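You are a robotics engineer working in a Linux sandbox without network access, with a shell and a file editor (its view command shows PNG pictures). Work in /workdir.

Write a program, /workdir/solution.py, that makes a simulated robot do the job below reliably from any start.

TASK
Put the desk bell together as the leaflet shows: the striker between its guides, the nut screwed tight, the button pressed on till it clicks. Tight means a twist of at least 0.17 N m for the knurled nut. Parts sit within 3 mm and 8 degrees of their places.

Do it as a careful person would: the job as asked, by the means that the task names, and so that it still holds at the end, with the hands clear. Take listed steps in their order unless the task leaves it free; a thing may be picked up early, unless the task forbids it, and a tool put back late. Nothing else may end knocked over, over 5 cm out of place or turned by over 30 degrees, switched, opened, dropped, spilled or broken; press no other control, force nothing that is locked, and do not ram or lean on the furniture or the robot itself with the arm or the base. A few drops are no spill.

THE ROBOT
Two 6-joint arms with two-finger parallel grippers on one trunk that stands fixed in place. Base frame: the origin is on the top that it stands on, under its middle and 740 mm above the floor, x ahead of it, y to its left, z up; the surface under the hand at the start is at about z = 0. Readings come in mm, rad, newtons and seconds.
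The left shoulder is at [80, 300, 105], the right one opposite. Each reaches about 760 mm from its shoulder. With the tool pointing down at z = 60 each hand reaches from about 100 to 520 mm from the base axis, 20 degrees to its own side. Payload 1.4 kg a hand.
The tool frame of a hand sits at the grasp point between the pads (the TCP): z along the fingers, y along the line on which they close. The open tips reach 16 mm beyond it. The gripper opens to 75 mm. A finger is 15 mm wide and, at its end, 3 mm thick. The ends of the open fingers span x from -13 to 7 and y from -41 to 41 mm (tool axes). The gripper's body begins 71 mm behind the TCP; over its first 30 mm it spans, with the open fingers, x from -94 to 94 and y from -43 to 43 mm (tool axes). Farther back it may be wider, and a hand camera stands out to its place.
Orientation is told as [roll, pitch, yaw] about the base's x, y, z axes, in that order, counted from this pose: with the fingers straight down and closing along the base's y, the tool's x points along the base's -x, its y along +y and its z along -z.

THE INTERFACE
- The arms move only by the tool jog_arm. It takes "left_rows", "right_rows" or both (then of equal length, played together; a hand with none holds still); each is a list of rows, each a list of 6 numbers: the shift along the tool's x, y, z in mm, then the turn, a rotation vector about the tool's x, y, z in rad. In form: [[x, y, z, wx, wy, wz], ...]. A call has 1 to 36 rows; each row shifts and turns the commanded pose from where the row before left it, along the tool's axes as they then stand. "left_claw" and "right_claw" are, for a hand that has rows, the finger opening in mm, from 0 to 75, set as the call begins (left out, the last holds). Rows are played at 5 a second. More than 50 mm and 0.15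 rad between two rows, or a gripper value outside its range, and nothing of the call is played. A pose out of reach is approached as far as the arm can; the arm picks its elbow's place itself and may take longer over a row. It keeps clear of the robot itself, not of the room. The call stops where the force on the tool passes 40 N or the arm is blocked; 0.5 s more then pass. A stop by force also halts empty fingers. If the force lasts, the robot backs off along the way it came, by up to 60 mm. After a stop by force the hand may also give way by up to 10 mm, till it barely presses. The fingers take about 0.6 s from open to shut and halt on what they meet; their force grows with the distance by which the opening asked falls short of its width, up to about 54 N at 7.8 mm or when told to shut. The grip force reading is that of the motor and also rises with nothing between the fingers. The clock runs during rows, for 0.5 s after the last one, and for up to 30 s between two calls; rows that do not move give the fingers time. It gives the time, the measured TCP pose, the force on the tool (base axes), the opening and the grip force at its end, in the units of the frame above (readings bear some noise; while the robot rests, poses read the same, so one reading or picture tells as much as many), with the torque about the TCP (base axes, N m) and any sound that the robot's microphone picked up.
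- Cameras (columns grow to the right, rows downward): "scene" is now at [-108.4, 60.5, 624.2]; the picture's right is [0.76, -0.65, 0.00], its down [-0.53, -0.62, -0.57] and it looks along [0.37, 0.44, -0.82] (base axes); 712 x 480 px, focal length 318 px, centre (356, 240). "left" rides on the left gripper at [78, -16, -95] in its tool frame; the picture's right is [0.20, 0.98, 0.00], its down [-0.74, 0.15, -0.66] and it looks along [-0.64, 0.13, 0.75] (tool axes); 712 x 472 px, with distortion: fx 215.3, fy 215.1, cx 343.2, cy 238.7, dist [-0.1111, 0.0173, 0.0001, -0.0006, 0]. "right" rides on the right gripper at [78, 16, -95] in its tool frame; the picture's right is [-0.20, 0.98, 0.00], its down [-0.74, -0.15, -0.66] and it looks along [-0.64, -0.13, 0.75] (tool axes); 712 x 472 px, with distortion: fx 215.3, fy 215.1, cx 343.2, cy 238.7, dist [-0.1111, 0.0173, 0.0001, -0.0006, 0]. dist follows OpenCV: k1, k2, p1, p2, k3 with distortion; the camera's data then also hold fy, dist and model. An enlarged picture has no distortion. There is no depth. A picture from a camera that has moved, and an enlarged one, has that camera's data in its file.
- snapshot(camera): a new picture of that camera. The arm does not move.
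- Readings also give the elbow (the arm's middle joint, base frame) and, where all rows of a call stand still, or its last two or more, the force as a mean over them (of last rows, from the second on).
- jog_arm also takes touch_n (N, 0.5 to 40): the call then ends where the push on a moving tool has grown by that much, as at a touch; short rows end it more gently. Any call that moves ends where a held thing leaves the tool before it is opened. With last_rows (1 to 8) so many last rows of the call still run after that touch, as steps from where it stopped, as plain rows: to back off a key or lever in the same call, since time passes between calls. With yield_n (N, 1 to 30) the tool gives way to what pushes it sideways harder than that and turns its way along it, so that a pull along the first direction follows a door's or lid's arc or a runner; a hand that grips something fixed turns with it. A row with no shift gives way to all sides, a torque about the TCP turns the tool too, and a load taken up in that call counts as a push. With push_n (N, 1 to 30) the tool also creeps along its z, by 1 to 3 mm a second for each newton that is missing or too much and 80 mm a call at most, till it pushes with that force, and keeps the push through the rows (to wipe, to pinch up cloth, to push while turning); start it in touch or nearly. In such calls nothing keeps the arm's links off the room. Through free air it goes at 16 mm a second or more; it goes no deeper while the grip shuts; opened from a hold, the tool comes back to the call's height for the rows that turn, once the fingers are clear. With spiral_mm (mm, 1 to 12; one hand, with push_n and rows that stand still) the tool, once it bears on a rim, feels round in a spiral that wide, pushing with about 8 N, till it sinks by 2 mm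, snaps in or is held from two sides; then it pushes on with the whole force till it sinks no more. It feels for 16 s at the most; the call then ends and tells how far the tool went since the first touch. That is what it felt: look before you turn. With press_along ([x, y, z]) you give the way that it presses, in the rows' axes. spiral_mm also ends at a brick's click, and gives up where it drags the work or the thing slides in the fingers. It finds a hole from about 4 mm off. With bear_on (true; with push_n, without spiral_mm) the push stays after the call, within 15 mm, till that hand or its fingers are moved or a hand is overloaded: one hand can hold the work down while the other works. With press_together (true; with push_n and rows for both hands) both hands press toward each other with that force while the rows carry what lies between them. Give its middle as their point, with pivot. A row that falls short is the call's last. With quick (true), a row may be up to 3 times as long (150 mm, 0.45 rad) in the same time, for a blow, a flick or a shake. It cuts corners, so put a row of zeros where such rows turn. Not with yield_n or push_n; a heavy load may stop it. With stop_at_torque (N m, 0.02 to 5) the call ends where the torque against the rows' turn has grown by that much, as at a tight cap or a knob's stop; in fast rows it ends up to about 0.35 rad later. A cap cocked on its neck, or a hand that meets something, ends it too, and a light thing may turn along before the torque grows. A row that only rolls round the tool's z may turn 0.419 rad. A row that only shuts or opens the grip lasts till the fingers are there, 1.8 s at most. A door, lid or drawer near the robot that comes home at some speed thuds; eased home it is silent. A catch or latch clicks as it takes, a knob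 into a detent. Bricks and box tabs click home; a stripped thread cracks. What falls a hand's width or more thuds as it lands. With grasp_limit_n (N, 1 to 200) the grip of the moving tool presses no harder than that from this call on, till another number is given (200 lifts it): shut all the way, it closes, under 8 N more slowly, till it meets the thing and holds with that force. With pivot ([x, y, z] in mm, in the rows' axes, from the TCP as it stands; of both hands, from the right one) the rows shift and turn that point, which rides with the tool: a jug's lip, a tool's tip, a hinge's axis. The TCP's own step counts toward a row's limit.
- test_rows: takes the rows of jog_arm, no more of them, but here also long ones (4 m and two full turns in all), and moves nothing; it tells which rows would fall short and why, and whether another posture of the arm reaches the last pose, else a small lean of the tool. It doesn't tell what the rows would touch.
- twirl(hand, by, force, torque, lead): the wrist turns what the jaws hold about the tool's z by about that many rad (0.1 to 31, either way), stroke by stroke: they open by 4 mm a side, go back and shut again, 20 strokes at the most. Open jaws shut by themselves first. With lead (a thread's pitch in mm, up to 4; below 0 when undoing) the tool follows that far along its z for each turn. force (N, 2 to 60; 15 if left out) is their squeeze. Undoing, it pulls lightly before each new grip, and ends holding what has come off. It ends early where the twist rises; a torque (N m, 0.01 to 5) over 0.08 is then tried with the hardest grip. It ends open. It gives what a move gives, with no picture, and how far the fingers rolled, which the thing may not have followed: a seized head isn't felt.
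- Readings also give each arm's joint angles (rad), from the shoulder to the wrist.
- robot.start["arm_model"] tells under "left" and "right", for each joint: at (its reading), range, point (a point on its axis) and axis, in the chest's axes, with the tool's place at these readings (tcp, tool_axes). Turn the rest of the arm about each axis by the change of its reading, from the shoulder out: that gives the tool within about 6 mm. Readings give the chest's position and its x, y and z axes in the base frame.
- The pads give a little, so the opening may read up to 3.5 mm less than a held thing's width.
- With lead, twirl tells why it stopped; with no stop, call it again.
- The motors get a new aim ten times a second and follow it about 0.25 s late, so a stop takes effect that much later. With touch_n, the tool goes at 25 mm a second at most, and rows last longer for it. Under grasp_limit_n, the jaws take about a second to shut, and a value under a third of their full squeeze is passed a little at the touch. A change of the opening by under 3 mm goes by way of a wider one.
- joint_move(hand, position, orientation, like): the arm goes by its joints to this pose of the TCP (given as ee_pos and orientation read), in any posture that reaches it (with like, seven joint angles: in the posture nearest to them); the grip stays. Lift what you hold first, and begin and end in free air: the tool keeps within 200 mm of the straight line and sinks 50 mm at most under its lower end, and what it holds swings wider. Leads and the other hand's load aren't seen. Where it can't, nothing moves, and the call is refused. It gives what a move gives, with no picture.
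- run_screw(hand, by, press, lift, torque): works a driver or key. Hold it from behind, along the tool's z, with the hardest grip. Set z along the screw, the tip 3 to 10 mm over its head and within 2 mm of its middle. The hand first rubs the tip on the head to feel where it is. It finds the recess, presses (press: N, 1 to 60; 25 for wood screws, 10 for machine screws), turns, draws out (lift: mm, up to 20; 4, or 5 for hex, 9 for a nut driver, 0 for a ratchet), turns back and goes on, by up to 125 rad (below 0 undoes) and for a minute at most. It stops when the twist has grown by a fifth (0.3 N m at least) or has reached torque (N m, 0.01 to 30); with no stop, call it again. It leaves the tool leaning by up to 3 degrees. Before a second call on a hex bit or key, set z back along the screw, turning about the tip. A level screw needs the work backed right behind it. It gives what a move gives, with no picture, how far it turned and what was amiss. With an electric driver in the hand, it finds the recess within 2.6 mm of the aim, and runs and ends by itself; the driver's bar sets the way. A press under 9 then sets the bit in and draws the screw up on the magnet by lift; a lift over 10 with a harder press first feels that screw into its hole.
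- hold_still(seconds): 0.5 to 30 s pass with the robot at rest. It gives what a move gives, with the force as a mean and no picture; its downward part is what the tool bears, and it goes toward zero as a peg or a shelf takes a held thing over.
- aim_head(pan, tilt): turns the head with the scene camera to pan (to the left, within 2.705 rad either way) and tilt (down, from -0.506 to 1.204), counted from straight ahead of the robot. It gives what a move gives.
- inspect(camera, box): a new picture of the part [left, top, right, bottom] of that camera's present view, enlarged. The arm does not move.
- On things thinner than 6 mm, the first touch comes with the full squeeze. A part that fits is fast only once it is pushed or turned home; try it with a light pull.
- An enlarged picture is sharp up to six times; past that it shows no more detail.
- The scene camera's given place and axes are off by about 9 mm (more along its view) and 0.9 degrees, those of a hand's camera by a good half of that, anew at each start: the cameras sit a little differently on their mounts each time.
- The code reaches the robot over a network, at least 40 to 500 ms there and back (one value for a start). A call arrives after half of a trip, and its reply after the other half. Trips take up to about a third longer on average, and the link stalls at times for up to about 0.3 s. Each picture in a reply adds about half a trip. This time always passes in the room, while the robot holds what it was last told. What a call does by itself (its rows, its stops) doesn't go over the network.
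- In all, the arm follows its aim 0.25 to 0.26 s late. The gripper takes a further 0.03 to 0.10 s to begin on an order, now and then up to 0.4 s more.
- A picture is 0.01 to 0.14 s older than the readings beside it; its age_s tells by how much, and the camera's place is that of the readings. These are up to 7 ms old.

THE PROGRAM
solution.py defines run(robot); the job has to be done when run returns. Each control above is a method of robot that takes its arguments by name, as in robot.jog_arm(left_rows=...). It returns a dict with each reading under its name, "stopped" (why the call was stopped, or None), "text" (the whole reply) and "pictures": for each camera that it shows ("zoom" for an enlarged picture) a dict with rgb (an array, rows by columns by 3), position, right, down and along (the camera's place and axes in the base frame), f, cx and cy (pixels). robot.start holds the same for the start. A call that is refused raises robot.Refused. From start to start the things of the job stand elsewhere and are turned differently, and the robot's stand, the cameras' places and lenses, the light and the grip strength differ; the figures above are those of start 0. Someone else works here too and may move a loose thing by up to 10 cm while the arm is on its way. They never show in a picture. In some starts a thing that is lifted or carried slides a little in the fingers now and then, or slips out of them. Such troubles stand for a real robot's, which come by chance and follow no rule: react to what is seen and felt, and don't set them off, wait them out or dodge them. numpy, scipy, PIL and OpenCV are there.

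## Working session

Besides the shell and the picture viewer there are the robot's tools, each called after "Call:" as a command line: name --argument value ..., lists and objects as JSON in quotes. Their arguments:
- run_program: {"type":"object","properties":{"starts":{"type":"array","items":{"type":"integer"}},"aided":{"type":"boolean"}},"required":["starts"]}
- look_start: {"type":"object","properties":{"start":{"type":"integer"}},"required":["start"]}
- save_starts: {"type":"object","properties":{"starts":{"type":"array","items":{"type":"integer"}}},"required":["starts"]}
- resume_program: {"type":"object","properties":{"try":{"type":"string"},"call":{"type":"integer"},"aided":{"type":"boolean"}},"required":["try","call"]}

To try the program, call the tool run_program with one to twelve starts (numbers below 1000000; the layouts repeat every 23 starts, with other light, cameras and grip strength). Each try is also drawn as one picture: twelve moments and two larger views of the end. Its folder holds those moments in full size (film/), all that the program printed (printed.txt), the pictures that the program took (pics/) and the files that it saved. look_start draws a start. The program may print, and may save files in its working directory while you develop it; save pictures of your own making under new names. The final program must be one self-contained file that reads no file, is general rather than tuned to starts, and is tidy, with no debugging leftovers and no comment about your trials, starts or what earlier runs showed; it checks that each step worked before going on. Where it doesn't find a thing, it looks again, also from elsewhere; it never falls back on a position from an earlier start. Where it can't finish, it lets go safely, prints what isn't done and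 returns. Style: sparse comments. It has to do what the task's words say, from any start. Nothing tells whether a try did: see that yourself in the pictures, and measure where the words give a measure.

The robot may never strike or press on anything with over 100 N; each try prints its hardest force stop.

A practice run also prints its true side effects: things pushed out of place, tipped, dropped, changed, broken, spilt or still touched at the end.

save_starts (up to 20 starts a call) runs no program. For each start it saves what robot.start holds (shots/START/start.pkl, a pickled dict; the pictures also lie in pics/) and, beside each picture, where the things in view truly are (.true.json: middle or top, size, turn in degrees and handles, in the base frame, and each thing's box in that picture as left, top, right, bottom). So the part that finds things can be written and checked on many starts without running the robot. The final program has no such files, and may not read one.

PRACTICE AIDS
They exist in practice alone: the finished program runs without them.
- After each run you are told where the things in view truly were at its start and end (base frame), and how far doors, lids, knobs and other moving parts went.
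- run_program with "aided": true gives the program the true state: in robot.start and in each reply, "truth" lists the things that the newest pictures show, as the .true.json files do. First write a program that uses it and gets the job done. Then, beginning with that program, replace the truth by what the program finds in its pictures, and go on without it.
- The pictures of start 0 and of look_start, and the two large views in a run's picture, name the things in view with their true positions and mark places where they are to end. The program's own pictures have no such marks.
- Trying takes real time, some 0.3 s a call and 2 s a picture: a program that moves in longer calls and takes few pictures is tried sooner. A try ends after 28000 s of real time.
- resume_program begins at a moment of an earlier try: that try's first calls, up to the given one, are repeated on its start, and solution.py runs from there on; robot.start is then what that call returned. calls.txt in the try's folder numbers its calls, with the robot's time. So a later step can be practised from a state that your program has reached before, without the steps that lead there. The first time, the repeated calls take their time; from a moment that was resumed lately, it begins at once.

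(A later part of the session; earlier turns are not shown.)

```bash
cd /workdir && ls && wc -l src/* && cat mk.sh && cat src/a_kin.py src/b_vis.py
```

```text
an1.py
an2.py
an3.py
arm0.py
cal0.py
cal1.py
dev.py
exp.py
geo.py
geo2.py
geo3.py
geo4.py
kin.py
lib.py
mk.sh
mont.py
ov.py
pics
runs
shots
solution.py
src
start0
summ.py
tab.py
tmp
view.py
vis.py
  145 src/a_kin.py
  198 src/b_vis.py
   51 src/c_parts.py
  262 src/d_body.py
  150 src/e_plan.py
  144 src/f_eye.py
   25 src/g_scout.py
  322 src/h_job.py
    7 src/t1.py
   48 src/t2.py
   53 src/t3.py
   24 src/t4.py
   23 src/t5.py
   46 src/t6.py
   26 src/t7.py
   74 src/z_dev.py
 1598 total
cd /workdir/src; cat [a-h]_*.py z_dev.py > ../solution.py
if [ -n "$2" ]; then echo "CP = '$(cat ../runs/$2*/cp_$3.txt)'" >> ../solution.py; grep "checkpoint $3" ../runs/$2*/printed.txt; fi
cat $1 >> ../solution.py; python -c "import ast;ast.parse(open('../solution.py').read())"
import itertools
import re

import cv2
import numpy as np
from scipy.spatial.transform import Rotation as Rot

PI = np.pi
UP = np.array([0.0, 0.0, 1.0])
DOWN = np.diag([-1.0, 1.0, -1.0])


class Failed(Exception):
    """The job can't be finished."""


    """A step has to be begun anew."""


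def rot(v):
    return cv2.Rodrigues(np.asarray(v, float).reshape(3, 1))[0]


def rotvec(R):
    return Rot.from_matrix(R).as_rotvec()


def pose(R, p):
    T = np.eye(4)
    T[:3, :3], T[:3, 3] = R, p
    return T


def inv(T):
    return pose(T[:3, :3].T, -T[:3, :3].T @ T[:3, 3])


def apply(T, P):
    return np.asarray(P, float) @ T[:3, :3].T + T[:3, 3]


def unit(v):
    return np.asarray(v, float) / np.linalg.norm(v)


def shifted(T, d):
    return pose(T[:3, :3], T[:3, 3] + d)


def upright(p=(0, 0, 0), yaw=0.0):
    return pose(rot(UP * yaw), p)


def yaw_of(T):
    return np.arctan2(T[1, 0], T[0, 0])


def lean_of(T):
    return np.arccos(np.clip(T[2, 2], -1, 1))


def wrap(a):
    return (a + PI) % (2 * PI) - PI


def read_pose(r):
    return pose(Rot.from_euler('xyz', r['left_orientation']).as_matrix() @ DOWN, r['left_ee_pos'])


def camera_pose(pic):
    return pose(Rot.from_matrix(np.c_[pic['right'], pic['down'], pic['along']]).as_matrix(), pic['position'])


class Chain:
    """The left arm's six joints, from the model that the robot gives."""

    def __init__(self, start):
        m, live = start['arm_model']['left'], [0, 1, 3, 4, 5, 6]
        C, c = np.array(start['chest axes'], float).T, np.array(start['chest position'], float)
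        self.q0 = np.array(m['at'])[live]
        self.lo, self.hi = np.array(m['range'])[live].T
        self.axes = np.array([unit(C @ m['axis'][j]) for j in live])
        self.points = np.array([C @ m['point'][j] + c for j in live])
        self.T0 = pose(Rot.from_matrix(C @ np.array(m['tool_axes']).T).as_matrix(), C @ m['tcp'] + c)
        T, _, p = self.frames(np.array([0, 0, 1, 1, 1, 0]) * PI / 2)
        wrist = np.array([p[5, 0], p[5, 1], p[4, 2]])
        self.base, self.level, self.wrist = p[0, :2], T[:3, :3], apply(inv(T), wrist)
        flat = [x[0] - p[0, 0] + 1j * x[2] for x in (p[1], p[2], p[3], wrist)]
        self.shoulder, (self.upper, self.fore, self.neck) = flat[0], np.diff(flat)

    def frames(self, q):
        R, p = np.eye(3), np.zeros(3)
        axes, points = [], []
        for a, o, d in zip(self.axes, self.points, q - self.q0):
            axes.append(R @ a)
            points.append(R @ o + p)
            S = rot(a * d)
            R, p = R @ S, p + R @ (o - S @ o)
        return pose(R, p) @ self.T0, np.array(axes), np.array(points)

    def fk(self, q):
        return self.frames(q)[0]

    def jacobian(self, q, X):
        _, axes, points = self.frames(q)
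        return np.vstack([np.cross(axes, X - points).T, axes.T])

    def weight(self, q):
        """Rough torque of gravity on each joint, N m."""
        T, axes, p = self.frames(q)
        centres = np.array([(p[1] + p[2]) / 2, (p[2] + p[3]) / 2, p[4], p[5], apply(T, [-35, 0, -110])])
        mass = np.array([1.4, 1.0, 0.45, 0.4, 0.8]) * (np.arange(1, 6) >= np.arange(6)[:, None])
        moment = mass @ centres - mass.sum(1)[:, None] * p
        return 0.00981 * (moment[:, 0] * axes[:, 1] - moment[:, 1] * axes[:, 0])

    def rough(self, T):
        """Joint angles for a tool pose, elbow up; None where the arm is too short."""
        w = apply(T, self.wrist)
        d = w[:2] - self.base
        az = np.arctan2(d[1], d[0])
        E = rot(-az * UP) @ T[:3, :3] @ self.level.T
        pitch, roll = np.arctan2(E[0, 2], E[2, 2]), np.arcsin(np.clip(-E[1, 2], -1, 1))
        v = np.hypot(*d) + 1j * w[2] - self.neck * np.exp(-1j * pitch) - self.shoulder
        a, b = abs(self.upper), abs(self.fore)
        c = (a * a + abs(v) ** 2 - b * b) / (2 * a * abs(v))
        if abs(c) >= 0.995:
            return None
        upper = a * np.exp(1j * (np.angle(v) + np.arccos(c)))
        q2, q23 = np.angle(self.upper / upper), np.angle(self.fore / (v - upper))
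        return np.array([-az, q2, q23 - q2 + PI / 2, pitch - q23 + PI / 2, roll + PI / 2, np.arctan2(E[1, 0], E[1, 1])])

    def solve(self, T, q=None):
        q = self.rough(T) if q is None else q
        if q is None:
            raise Again('a pose is out of reach')
        for _ in range(3):
            A = self.fk(q)
            gap = np.r_[T[:3, 3] - A[:3, 3], rotvec(T[:3, :3] @ A[:3, :3].T)]
            q = q + np.linalg.lstsq(self.jacobian(q, A[:3, 3]), gap, rcond=1e-5)[0]
        return q

    def polar(self, p):
        d = p[:2] - self.base
        return np.hypot(*d), np.arctan2(d[1], d[0])


class Lathe:
    """A solid of revolution: (radius, height, sharp) corners, running out, up and in."""

    def __init__(self, corners, at=(0, 0, 0), step=0.5):
        p = np.array(corners, float)
        self.r, self.z, self.sharp = p.T
        self.at = np.array(at, float)
        d = np.roll(p[:, :2], -1, 0) - p[:, :2]
        self.length = np.maximum(np.hypot(*d.T), 1e-6)
        self.d = d / self.length[:, None]
        self.n = np.c_[self.d[:, 1], -self.d[:, 0]]
        count = (2 * PI * self.r / step).astype(int)
        self.ring = np.repeat(np.arange(len(p)), count)
        self.angle = np.concatenate([(np.arange(k) + 0.37 * i % 1) * 2 * PI / max(k, 1) for i, k in enumerate(count)])
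        count = np.round(self.length / step).astype(int) * (self.r + np.roll(self.r, -1) > 0) * (abs(self.n[:, 0]) > 0.05)
        self.wall = np.repeat(np.arange(len(p)), count)
        self.share = np.concatenate([(np.arange(k) + 0.5) / max(k, 1) for k in count])
        self.z0 = self.z.min() - 0.3
        grid = np.zeros((int((self.z.max() - self.z0) * 10) + 5, int(self.r.max() * 10) + 5), np.uint8)
        cv2.fillPoly(grid, [np.int32(np.c_[self.r, self.z - self.z0] * 160)], 1, shift=4)
        self.grid = cv2.erode(grid, np.ones((3, 3), np.uint8)).astype(bool)

    def edges(self, eye):
        eye = eye - self.at
        rho, phi, h = np.hypot(eye[0], eye[1]) + 1e-6, np.arctan2(eye[1], eye[0]), eye[2]
        i, t = self.ring, self.angle
        a, b = (n[:, 0] * (rho * np.cos(t) - self.r[i]) + n[:, 1] * (h - self.z[i]) > 0 for n in (self.n[i - 1], self.n[i]))
        keep = (a != b) | (a & (self.sharp[i] > 0))
        i, t, j = i[keep], t[keep] + phi, self.wall
        c = (self.n[j, 0] * self.r[j] - self.n[j, 1] * (h - self.z[j])) / (self.n[j, 0] * rho)
        keep = abs(c) < 1
        j, s, u = np.tile(j[keep], 2), np.tile(self.share[keep], 2), phi + np.r_[np.arccos(c[keep]), -np.arccos(c[keep])]
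        k, s, w = np.r_[i, j], np.r_[np.zeros(len(i)), s * self.length[j]], np.r_[t, u]
        r, z = self.r[k] + s * self.d[k, 0], self.z[k] + s * self.d[k, 1]
        along = np.r_[np.c_[-np.sin(t), np.cos(t), 0 * t], np.c_[self.d[j, 0] * np.cos(u), self.d[j, 0] * np.sin(u), self.d[j, 1]]]
        return np.c_[r * np.cos(w), r * np.sin(w), z] + self.at, along

    def holds(self, X):
        X = X - self.at.astype(np.float32)
        i = np.clip((X[..., 2] - self.z0) * 10 + 0.5, 0, self.grid.shape[0] - 1).astype(np.int32)
        j = np.minimum(np.hypot(X[..., 0], X[..., 1]) * 10 + 0.5, self.grid.shape[1] - 1).astype(np.int32)
        return self.grid[i, j]


class Wire:
    """Straight edges along the given runs of corners, and a test for what lies inside their solid."""

    def __init__(self, runs, holds=lambda X: np.zeros(X.shape[:-1], bool), step=0.5):
        P, D = [], []
        for run in runs:
            for a, b in zip(run, run[1:]):
                k = max(1, int(np.linalg.norm(np.subtract(b, a)) / step))
                P.append(a + np.outer((np.arange(k) + 0.5) / k, np.subtract(b, a)))
                D.append(np.tile(unit(np.subtract(b, a)), (k, 1)))
        self.P, self.D, self.holds = np.concatenate(P), np.concatenate(D), holds

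    def edges(self, eye):
        return self.P, self.D


class Screen:
    """A lifted solid that only hides what lies behind it."""

    def __init__(self, solid, lift):
        self.holds = lambda X: solid.holds(X - np.float32(UP * lift))

    def edges(self, eye):
        return np.zeros((2, 0, 3))


def rectangle(x0, x1, y0, y1, z):
    return [(x0, y0, z), (x1, y0, z), (x1, y1, z), (x0, y1, z), (x0, y0, z)]


MARCH = np.r_[np.arange(0.4, 8, 0.6), np.arange(8, 60, 1.5), np.arange(60, 135, 3)].astype(np.float32)


def outline(solids, eye, hiding=()):
    """Edge points and their directions as seen from eye; hiding lists (solids, pose in this frame) in the way."""
    P, D = (np.concatenate(x) for x in zip(*(s.edges(eye) for s in solids)))
    ray = eye - P
    ray /= np.linalg.norm(ray, axis=1, keepdims=True)
    X = (P[:, None] + ray[:, None] * MARCH[:, None]).astype(np.float32)
    hidden = np.zeros(len(P), bool)
    for group, T in [(solids, np.eye(4))] + list(hiding):
        Y = (X - T[:3, 3].astype(np.float32)) @ T[:3, :3].astype(np.float32)
        for s in group:
            hidden |= s.holds(Y).any(1)
    return P[~hidden], D[~hidden]


class View:
    """A picture without distortion; poses given to its methods are in its camera's frame."""

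    def __init__(self, pic):
        self.rgb, self.f, self.c = pic['rgb'], pic['f'], np.array([pic['cx'], pic['cy']]) - 0.5
        self.size = np.array(self.rgb.shape[1::-1])
        x = np.sqrt(self.rgb.astype(np.float32) + 6)
        x *= 10 / np.percentile(x[::8, ::8], 75)
        self.img = cv2.GaussianBlur(x @ np.float32([[.3, 1.1, .5], [.5, -1.1, .5], [.2, 0, -1]]), (0, 0), 0.8)
        self.evidence = {}

    def pixel(self, X):
        return self.c + self.f * X[..., :2] / np.maximum(X[..., 2:], 1.0)

    def draw(self, solids, T, hiding=(), margin=2):
        back = inv(T)
        P, D = outline(solids, back[:3, 3], [(s, back @ H) for s, H in hiding])
        u = self.pixel(apply(T, P))
        d = self.pixel(apply(T, P + 0.1 * D)) - u
        n = np.c_[d[:, 1], -d[:, 0]] / (np.linalg.norm(d, axis=1, keepdims=True) + 1e-9)
        ok = ((u > margin) & (u < self.size - 1 - margin)).all(1)
        return P[ok], u[ok], n[ok]

    def probe(self, u, n, reach):
        """Offset along n and strength of the likeliest edge within reach pixels."""
        s = np.arange(-reach - 2, reach + 3, dtype=np.float32)
        line = 0
        for side in (-2, -1, 0, 1, 2):
            g = np.float32((u + side * np.c_[-n[:, 1], n[:, 0]])[:, None] + n[:, None] * s[:, None])
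            line = line + cv2.remap(self.img, g[..., 0], g[..., 1], cv2.INTER_LINEAR, borderMode=cv2.BORDER_REPLICATE) / 5
        g = np.linalg.norm(line[:, 2:] - line[:, :-2], axis=2) / 2
        mid = g[:, 1:-1]
        peak = (mid >= g[:, :-2]) & (mid > g[:, 2:])
        k = np.argmax(peak * mid / (mid + 0.15) * np.exp(-0.5 * (s[2:-2] / (0.8 * reach)) ** 2), 1)
        i = np.arange(len(u))
        a, b, c = g[i, k], g[i, k + 1], g[i, k + 2]
        return s[2:-2][k] + np.clip(0.5 * (a - c) / np.minimum(a - 2 * b + c, -1e-6), -0.5, 0.5), b * peak[i, k]

    def refine(self, solids, T, lean=0.01, spin=1e-3, hiding=(), reaches=(6, 4, 3, 2, 2)):
        """The pose that lays the outline on the picture's edges, and the share of the outline that meets one."""
        first, W = T, 1 / np.r_[30, 30, 30, lean, lean, spin] ** 2
        for reach in reaches:
            P, u, n = self.draw(solids, T, hiding)
            if len(P) < 15:
                return T, 0.0
            off, g = self.probe(u, n, reach)
            goal, strong = (u * n).sum(1) + off, g ** 2 / (g ** 2 + 0.07 ** 2)
            for _ in range(4):
                X = apply(T, P)
                e = goal - (self.pixel(X) * n).sum(1)
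                a = np.c_[n, -(n * X[:, :2]).sum(1) / X[:, 2]] * (self.f / X[:, 2:]) @ T[:3, :3]
                J = np.c_[a, np.cross(P, a)]
                w = 0.3 * strong / (1 + (e / (0.3 * reach)) ** 2) ** 2
                D = inv(T) @ first
                d = np.linalg.solve(J.T @ (J * w[:, None]) + np.diag(W), J.T @ (w * e) + W * np.r_[D[:3, 3], rotvec(D[:3, :3])])
                T = T @ pose(rot(d[3:]), d[:3])
        return T, float(np.mean(strong * np.exp(-0.5 * (e / 0.8) ** 2)))

    def maps(self, k):
        """Edge evidence in twelve directions at 1/k size."""
        if k not in self.evidence:
            img = cv2.resize(self.img, None, fx=1 / k, fy=1 / k, interpolation=cv2.INTER_AREA)
            img = cv2.GaussianBlur(img, (0, 0), 0.5)
            gx, gy = cv2.Sobel(img, -1, 1, 0, scale=1 / 8), cv2.Sobel(img, -1, 0, 1, scale=1 / 8)
            xx, xy, yy = (gx * gx).sum(2), (gx * gy).sum(2), (gy * gy).sum(2)
            self.evidence[k] = []
            for a in np.arange(12) * PI / 12:
                c, s = np.float32(np.cos(a)), np.float32(np.sin(a))
                g = np.sqrt(np.maximum(c * c * xx + 2 * c * s * xy + s * s * yy, 0))
                g = np.maximum(g - 1.5 * np.sqrt(np.maximum(xx + yy - g * g, 0)), 0)
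                g = g / (g + 0.12)
                self.evidence[k].append(cv2.GaussianBlur(g, (0, 0), 0.7) - 0.7 * cv2.GaussianBlur(g, (0, 0), 4))
        return self.evidence[k]

    def seek(self, solids, guesses, span, hiding=(), best=3, k=3):
        """Slides each guessed pose up to span mm across the picture; gives the best few poses."""
        R = int(np.clip(span * self.f / guesses[0][2, 3] / k, 2, 120))
        pad = 2 * R + 2
        maps = [cv2.copyMakeBorder(m, pad, pad, pad, pad, cv2.BORDER_CONSTANT, value=0.02) for m in self.maps(k)]
        found = []
        for T in guesses:
            P, u, n = self.draw(solids, T, hiding, margin=-R * k)
            if len(P) < 15:
                continue
            pick = np.linspace(0, len(P) - 1, min(len(P), 220)).astype(int)
            way = np.round(np.arctan2(n[pick, 1], n[pick, 0]) * 12 / PI).astype(int) % 12
            S = np.zeros((2 * R + 1, 2 * R + 1), np.float32)
            for (x, y), m in zip(np.round((u[pick] + 0.5) / k - 0.5).astype(int) + pad, way):
                S += maps[m][y - R:y + R + 1, x - R:x + R + 1]
            depth = apply(T, P.mean(0))[2]
            for _ in range(2):
                y, x = np.unravel_index(S.argmax(), S.shape)
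                found.append((S[y, x] / len(pick), shifted(T, np.array([x - R, y - R, 0]) * k * depth / self.f)))
                cv2.circle(S, (int(x), int(y)), 4, -1e3, -1)
        return [T for _, T in sorted(found, key=lambda c: -c[0])[:best]]

    def find(self, solids, guesses, span, hiding=(), best=3, k=3, **freedom):
        tries = self.seek(solids, guesses, span, hiding, best, k) if span else guesses
        fits = [self.refine(solids, T, hiding=hiding, **freedom) for T in tries]
        return max(fits, key=lambda c: c[1], default=(guesses[0], 0.0))


def at_depths(T, point, scales):
    """The pose moved along the line of sight to one of its points."""
    return [shifted(T, apply(T, point) * (s - 1)) for s in scales]
```

```bash
cd /workdir && cat src/c_parts.py src/d_body.py
```

```text
# Shapes in mm, each standing on z = 0 with its axis along z.

def tube(radius, height, bore, lift=0.0):
    return Lathe([(bore + 0.85, 0, 0), (radius, 0, 0), (radius, height, 1), (bore + 0.85, height, 1),
                  (bore, height - 0.85, 1), (bore, 0.85, 0)], UP * lift)


def fingers(width, margin=0.4):
    def holds(X):
        x, y, up = X[..., 0], abs(X[..., 1]) - width / 2, 15.7 - X[..., 2]
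        return np.min([up, y - 0.1, np.maximum(2.7 + 0.178 * up, 0.415 * up - 3.8) - y, 6.7 - x, 0.8 * x + 4.4 + 0.62 * up], 0) > -margin

    corners = [(-29.4, 0.1, -15), (-5.5, 0.1, 15.6), (6.1, 0.1, 15.74), (6.7, 2.76, 15.8), (6.7, 7.72, -12), (6.7, 18.53, -38)]
    return [Wire([[(x, s * (width / 2 + y), z) for x, y, z in corners] for s in (-1, 1)], holds, step=0.7)]


class Part:
    """tips: height of the fingertips when it is gripped; entry: height of the place that first meets the bell;
    seat: its height on the bell; rest: its height where it waits."""

    def __init__(self, name, solids, radius, height, tips=0.0, squeeze=20, entry=0.0, seat=0.0, rest=0.0):
        self.name, self.solids, self.radius, self.height = name, solids, radius, height
        self.tips, self.squeeze, self.entry, self.seat, self.rest = tips, squeeze, entry, seat, rest
        self.middle, self.showing = UP * height * 0.7, solids


POST_TOP = 55.0
HAMMER = np.array([17.75, 0, 0])
TIP = np.array([0, 0, 15.8])

GUIDES = Wire([rectangle(12.9, 23.1, s * 6.36, s * 8.93, 18.2) for s in (-1, 1)])
FOOT = Part('foot', [Lathe([(0, 0, 0), (42, 0, 0), (42, 6.2, 1), (36, 11.2, 0), (26, 12.5, 0), (0, 12.5, 0)], step=1.2),
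                     Lathe([(0, 12.5, 0), (4.9, 12.5, 0), (4.9, 42.4, 1), (4.9, 53.6, 0), (3.9, 55, 1), (3.35, 55, 1),
                            (2.44, 53.8, 1), (2.44, 20, 0), (0, 20, 0)])], 42, POST_TOP)
STRIKER = Part('striker', [tube(8.95, 4, 5.3), Lathe([(0, 0, 0), (5.5, 0, 0), (5.5, 13.2, 0), (4, 15.1, 1), (0, 15.1, 0)], HAMMER)],
               8.95, 15, tips=0.0, seat=13)
SPACER = Part('spacer', [tube(8.44, 22, 5.32)], 8.44, 22, tips=13.5, seat=17)
WASHER = Part('washer', [Lathe([(5.37, 0, 0), (10.96, 0, 0), (10.96, 4.05, 1), (5.37, 4.05, 1)])], 11, 4, tips=-2.0, squeeze=12, seat=39, rest=14)
GONG = Part('gong', [Lathe([(27.5, 0, 0), (29, 0, 0), (29, 7, 0), (28.9, 9, 0), (28.6, 11, 0), (28, 13, 0), (27.2, 15, 0), (26.1, 17, 0),
                           (24.7, 19, 0), (23.45, 20.5, 0), (22, 22, 0), (20.3, 23.35, 0), (18.3, 24.6, 0), (15.5, 25.9, 0),
                           (12.5, 26.8, 0), (9, 27.45, 0), (5.35, 27.8, 1), (5.35, 26.5, 0)], step=0.9)],
            29, 28, tips=0.0, entry=26.3, seat=17)
NUT = Part('nut', [tube(12.43, 9.6, 5.13)], 12.5, 10, tips=1.5, seat=45)
STEM = [(1.95, 40, 0), (4.5, 40, 0), (4.5, 49.1, 1), (2, 49.1, 0), (2, 54.2, 0), (1.15, 55, 1), (0, 55, 0)]
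PLUNGER = Part('plunger', [Lathe([(0, 0, 0), (1.1, 0, 0), (1.95, 1, 0)] + STEM, step=0.4)], 4.5, 55, tips=42, seat=20, rest=8)
BUTTON = Part('button', [Lathe([(0, 0, 0), (8, 0, 0), (8, 9.9, 1), (5, 12, 0), (0, 12, 0)])], 8, 12, tips=2.0, squeeze=40, seat=69)
ORDER = [STRIKER, SPACER, WASHER, GONG, NUT, PLUNGER, BUTTON]
STRIKER.middle = np.array([6.0, 0, 4])
PLUNGER.showing = [Lathe([(0, 19, 0), (1.95, 19, 0)] + STEM, step=0.4)]


class Body:
    """Where the hand and its camera truly are: a Kalman filter, fed with sightings of the thing at hand.

    State: each joint's offset, sag under weight, play and passing error; the camera's turn about the fingertips;
    the place of the thing."""

    SLOP = np.array([1.0, 1.2, 1.2, 2.0, 2.0, 2.0]) / 1000

    def __init__(self, chain, mount):
        self.chain, self.seat, self.thing, self.last = chain, mount, None, chain.q0
        self.x = np.r_[np.zeros(6), np.array([0, 0.7, 2, 7, 8, 0]) / 1000, 0.42, 0.03, 0.1, 0.08, 0.08, 0.03, np.zeros(12)]
        self.P = np.diag(np.r_[np.array([10, 20, 25, 35, 35, 35, 0, 1, 1, 3, 3, 0]) / 1000, 0.12, np.full(5, 0.05),
                               self.SLOP, np.full(3, 0.005), np.ones(3)] ** 2)

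    @property
    def play(self):
        return self.x[12:18]

    @property
    def mount(self):
        R = rot(self.x[24:27])
        return pose(R, TIP - R @ TIP) @ self.seat

    def offset(self, q):
        return self.x[:6] + self.x[6:12] * self.chain.weight(q) + self.x[18:24]

    def links(self, q, aim):
        return q + self.offset(q) - self.play * np.clip(aim - q, -0.05, 0.05)

    def moved(self, q):
        keep = np.ones(30)
        keep[18:24] = np.exp(-abs(q - self.last) / 0.15 - abs(q - self.last).max() / 0.4)
        self.x, self.P, self.last = self.x * keep, self.P * np.outer(keep, keep), q
        self.P[18:24, 18:24] += np.diag((1 - keep[18:24] ** 2) * self.SLOP ** 2)

    def expect(self, thing, p, across, height):
        self.thing, self.x[27:] = thing, p
        self.P[27:], self.P[:, 27:] = 0, 0
        self.P[27:, 27:] = np.diag([across, across, height]) ** 2

    def touched(self, by):
        self.P[27:29, 27:29] += np.eye(2) * by ** 2

    def learn(self, q, aim, point, lift, depth, axis=None):
        """Takes in a point (camera frame) seen lift mm above the thing's foot, and perhaps the upright's direction.
        Returns False, and changes nothing, where that is too unlike what is known."""
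        x0, loads = self.x.copy(), np.r_[np.ones(6), self.chain.weight(q), -np.clip(aim - q, -0.05, 0.05), np.ones(6)]
        n = 3 if axis is None else 5
        for _ in range(3):
            T, axes, points = self.chain.frames(self.links(q, aim))
            C = T @ self.mount
            W, a = apply(C, point), C[:3, :3] @ (UP if axis is None else axis)
            axes = np.r_[axes, T[:3, :3].T]
            J = np.r_[np.cross(axes, W - np.r_[points, [apply(T, TIP)] * 3]).T, np.cross(axes, a).T[:2]]
            H = np.c_[np.tile(J[:, :6], 4) * loads, J[:, 6:], -np.eye(5, 3)][:n]
            sight = np.r_[W - C[:3, 3], 0, 0] * depth
            R = (np.diag([0.12, 0.12, 0.12, 0.005, 0.005]) ** 2 + np.outer(sight, sight))[:n, :n]
            r = np.r_[self.x[27:] + UP * lift - W, -a[:2]][:n] + H @ (self.x - x0)
            S = np.linalg.inv(H @ self.P @ H.T + R)
            K = self.P @ H.T @ S
            self.x = x0 + K @ r
        self.surprise = r @ S @ r
        if self.surprise > 30:
            self.x = x0
            return False
        self.P = self.P - K @ H @ self.P
        self.P = (self.P + self.P.T) / 2
        return True


class Arm:
    """Moves the left arm by true joint angles, leading each joint by its friction."""

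    LEAST = np.array([2.5, 12, 8, 8, 7, 6]) / 1000
    STIFF = np.array([65, 65, 70, 10, 10, 10]) * 1000

    def __init__(self, robot):
        self.robot, self.chain = robot, Chain(robot.start)
        self.lens = robot.start['pictures']['left']
        self.body = Body(self.chain, inv(read_pose(robot.start)) @ camera_pose(self.lens))
        self.q, self.clicked = self.chain.q0, False
        self.take(robot.start)
        self.aim, self.extra, self.adrift = self.q.copy(), np.zeros((3, 6)), False

    def take(self, reply):
        self.reply, self.width = reply, reply['left_grip_width']
        self.q = self.chain.solve(read_pose(reply), np.array(reply['left_joint angles'])[[0, 1, 3, 4, 5, 6]])
        self.body.moved(self.q)
        self.clicked |= bool(re.search('snap|click', reply.get('heard') or ''))
        if reply.get('heard') or reply.get('stopped'): print('      SOUND/STOP', reply['time'], reply.get('heard'), reply.get('stopped'))
        return reply

    @property
    def links(self):
        return self.body.links(self.q, self.aim)

    @property
    def tool(self):
        return self.chain.fk(self.links)

    @property
    def camera(self):
        return self.tool @ self.body.mount

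    def slack(self, links):
        if links is None:
            return -1.0
        q = links - self.body.x[:6]
        return min((q - self.chain.lo).min(), (self.chain.hi - q).min()) - 0.045

    def friction(self, q, way):
        load = abs(self.chain.weight(q))
        band = (np.array([9, 10, 8, 18.5, 19, 16]) + np.array([0, 2, 2, 9, 7, 0]) * load) / 1000
        return np.array([2, -3, -3, 0, 1, 1]) / 1000 + way * band + self.extra[way.astype(int), range(6)]

    def aims(self, path):
        """The motors' aims for a path of true angles; a joint that has nowhere to go is left slack."""
        held, way, out = self.links, np.zeros(6), []
        for links in path:
            d = links - held
            go = (abs(d) > 0.002) | (d * way > 0)
            way, held = np.sign(d) * go, np.where(go, links, held)
            out.append(held - self.body.offset(held) + (1 + self.body.play) * self.friction(held, way))
        return out, way

    def rows(self, aims):
        rows, last, T = [], self.aim, self.chain.fk(self.aim)
        for aim in aims:
            D = inv(T) @ self.chain.fk(aim)
            n = int(max(np.linalg.norm(D[:3, 3]) / 46, np.linalg.norm(rotvec(D[:3, :3])) / 0.14)) + 1
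            for q in np.linspace(last, aim, n + 1)[1:]:
                D, T = inv(T), self.chain.fk(q)
                D = D @ T
                rows.append((q, np.r_[D[:3, 3], rotvec(D[:3, :3])].tolist()))
            last = aim
        return rows

    def play(self, aims, **options):
        rows = self.rows(aims)
        for i in range(0, len(rows), 36):
            reply = self.take(self.robot.jog_arm(left_rows=[row for _, row in rows[i:i + 36]], **options))
            self.aim = rows[i:i + 36][-1][0]
            if reply['stopped'] or 'out of reach' in reply['text']:
                self.rest()
                return False
        return True

    def rest(self):
        """Commands the pose that the arm has, since a call that is cut short leaves the command unknown."""
        T, self.aim = self.chain.fk(self.q), self.q.copy()
        try:
            self.take(self.robot.joint_move(hand='left', position=T[:3, 3].tolist(), like=np.insert(self.q, 2, 0).tolist(),
                                            orientation=Rot.from_matrix(T[:3, :3] @ DOWN).as_euler('xyz').tolist()))
            self.adrift = False
        except self.robot.Refused:
            self.adrift = True

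    def allows(self, path, lead_in=0):
        """Whether the robot would play a path of true angles, where that comes near its base."""
        poses = [self.chain.fk(q) for q in [self.aim] + [links - self.body.offset(links) for links in path]]
        if min(self.chain.polar(T[:3, 3])[0] for T in poses[1 + lead_in:]) > 240:
            return True
        rows = [np.r_[D[:3, 3], rotvec(D[:3, :3])].tolist() for D in (inv(A) @ B for A, B in zip(poses, poses[1:]))]
        short = self.robot.test_rows(left_rows=rows).get('left hand would fall short', '')
        return all(int(row) <= lead_in for row in re.findall(r'\d+', short.split('(')[0]))

    def follow(self, path, free=True, **options):
        aims, way = self.aims(path)
        before = self.q
        done = self.play(aims, **options)
        if done and free:
            miss = self.aim - self.q - self.friction(self.q, way)
            told = ((self.q - before) * way > 0.012) & (abs(miss) < 0.015)
            self.extra[way.astype(int), range(6)] += 0.25 * miss * told
        return done

    def bear(self, path, point, forces):
        """Follows a path from its first pose on while the tool presses down at a point."""
        aims = []
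        for a, b, force in zip(path, path[1:], np.broadcast_to(forces, len(path) - 1)):
            lead = self.friction(b, np.sign(b - a) * (abs(b - a) > 0.0007))
            aims.append(b - self.body.offset(b) + lead - force * self.chain.jacobian(b, point)[2] / self.STIFF)
        return self.play(aims)

    def relax(self):
        self.play([self.aim + (self.q - self.aim) * s for s in (0.4, 0.8, 1)])

    def steps(self, A, B, speed):
        far = max(np.linalg.norm(B[:3, 3] - A[:3, 3]), 330 * np.linalg.norm(rotvec(A[:3, :3].T @ B[:3, :3])))
        n = max(3, int(np.ceil(5 * far / speed)))
        return 0.5 - 0.5 * np.cos(PI * np.arange(1, n + 1) / n)

    def straight(self, T, speed=50, start=None):
        A = self.tool if start is None else start
        turn = rotvec(A[:3, :3].T @ T[:3, :3])
        return [self.chain.solve(pose(A[:3, :3] @ rot(turn * s), A[:3, 3] + (T[:3, 3] - A[:3, 3]) * s))
                for s in self.steps(A, T, speed)]

    def swing(self, a, b, speed=150):
        return [a + (b - a) * s for s in self.steps(self.chain.fk(a), self.chain.fk(b), speed)]

    def line(self, T, speed=50, **options):
        return self.follow(self.straight(T, speed), **options)

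    def grip(self, opening, rows=3, **options):
        self.play([self.aim] * rows, left_claw=float(np.clip(opening, 0, 75)), **options)
        return self.width

    def sink(self, point, depth):
        """Lowers a point of the tool by the shoulder alone, which keeps the other joints from jerking."""
        links = self.links
        turn = -depth / self.chain.jacobian(links, apply(self.tool, point))[2, 1]
        return self.follow([links + np.eye(6)[1] * turn * s for s in (0.3, 0.7, 1)], free=False)

    def aside(self, point, target):
        """How far a point of the tool would pass from the target if it sank to it."""
        X = apply(self.tool, point)
        way = self.chain.jacobian(self.links, (X + target) / 2)[:3, 1]
        return (target - X - way * (target - X)[2] / way[2])[:2]

    def centre(self, point, target, within, tries=6, spin=0.0):
        """Brings a point of the tool over the target by steps of the joints that can make them most finely."""
        least = self.LEAST.copy()
        for _ in range(tries):
            miss, links = self.aside(point, target), self.links
            if np.linalg.norm(miss) < within:
                return True
            J = self.chain.jacobian(links, apply(self.tool, point))
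            J[:2] -= np.outer(J[:2, 1] / J[2, 1], J[2])
            J *= np.array([1, 1, 0.12, 12, 12, spin + 1])[:, None]
            goal, best = np.r_[miss, np.zeros(4)], (miss @ miss, np.zeros(6))
            for joints in itertools.chain(*(itertools.combinations((0, 2, 3, 4, 5), n) for n in (1, 2))):
                j, step = list(joints), np.zeros(6)
                step[j] = np.linalg.lstsq(J[:, j], goal, rcond=None)[0]
                step = np.sign(step) * np.maximum(abs(step), least)
                cost = ((J @ step - goal) ** 2).sum() + ((J[:2, j] * 0.3 * least[j]) ** 2).sum()
                if cost < best[0] and self.slack(links + step) > -0.02:
                    best = cost, step
            step = best[1]
            if not step.any():
                break
            self.follow([links + step] * 2, free=False)
            least = np.where((self.links - links) * step < 0.3 * step ** 2, abs(step) + 0.3 * least, least)
        return np.linalg.norm(self.aside(point, target)) < within

    def picture(self, points):
        """An enlarged picture from the hand that holds these points (camera frame)."""
        x = points[:, :2] / np.maximum(points[:, 2:], 0.3 * np.linalg.norm(points, axis=1, keepdims=True))
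        rr, (k1, k2) = np.minimum((x * x).sum(1, keepdims=True), 3), self.lens['dist'][:2]
        u = [self.lens['cx'], self.lens['cy']] + self.lens['f'] * x * (1 + k1 * rr + k2 * rr * rr)
        return enlarge(self.robot, 'left', self.lens, u)


def enlarge(robot, camera, whole, pixels):
    size = np.array(whole['rgb'].shape[1::-1])
    lo, hi = np.clip(pixels.min(0), 0, size), np.clip(pixels.max(0), 0, size)
    half = size / 2 * np.clip(((hi - lo) / size).max(), 1 / 6, 1)
    mid = np.clip((lo + hi) / 2, half, size - half)
    box = [int(round(x)) for x in np.r_[mid - half, mid + half]]
    return robot.inspect(camera=camera, box=box)['pictures']['zoom']
```

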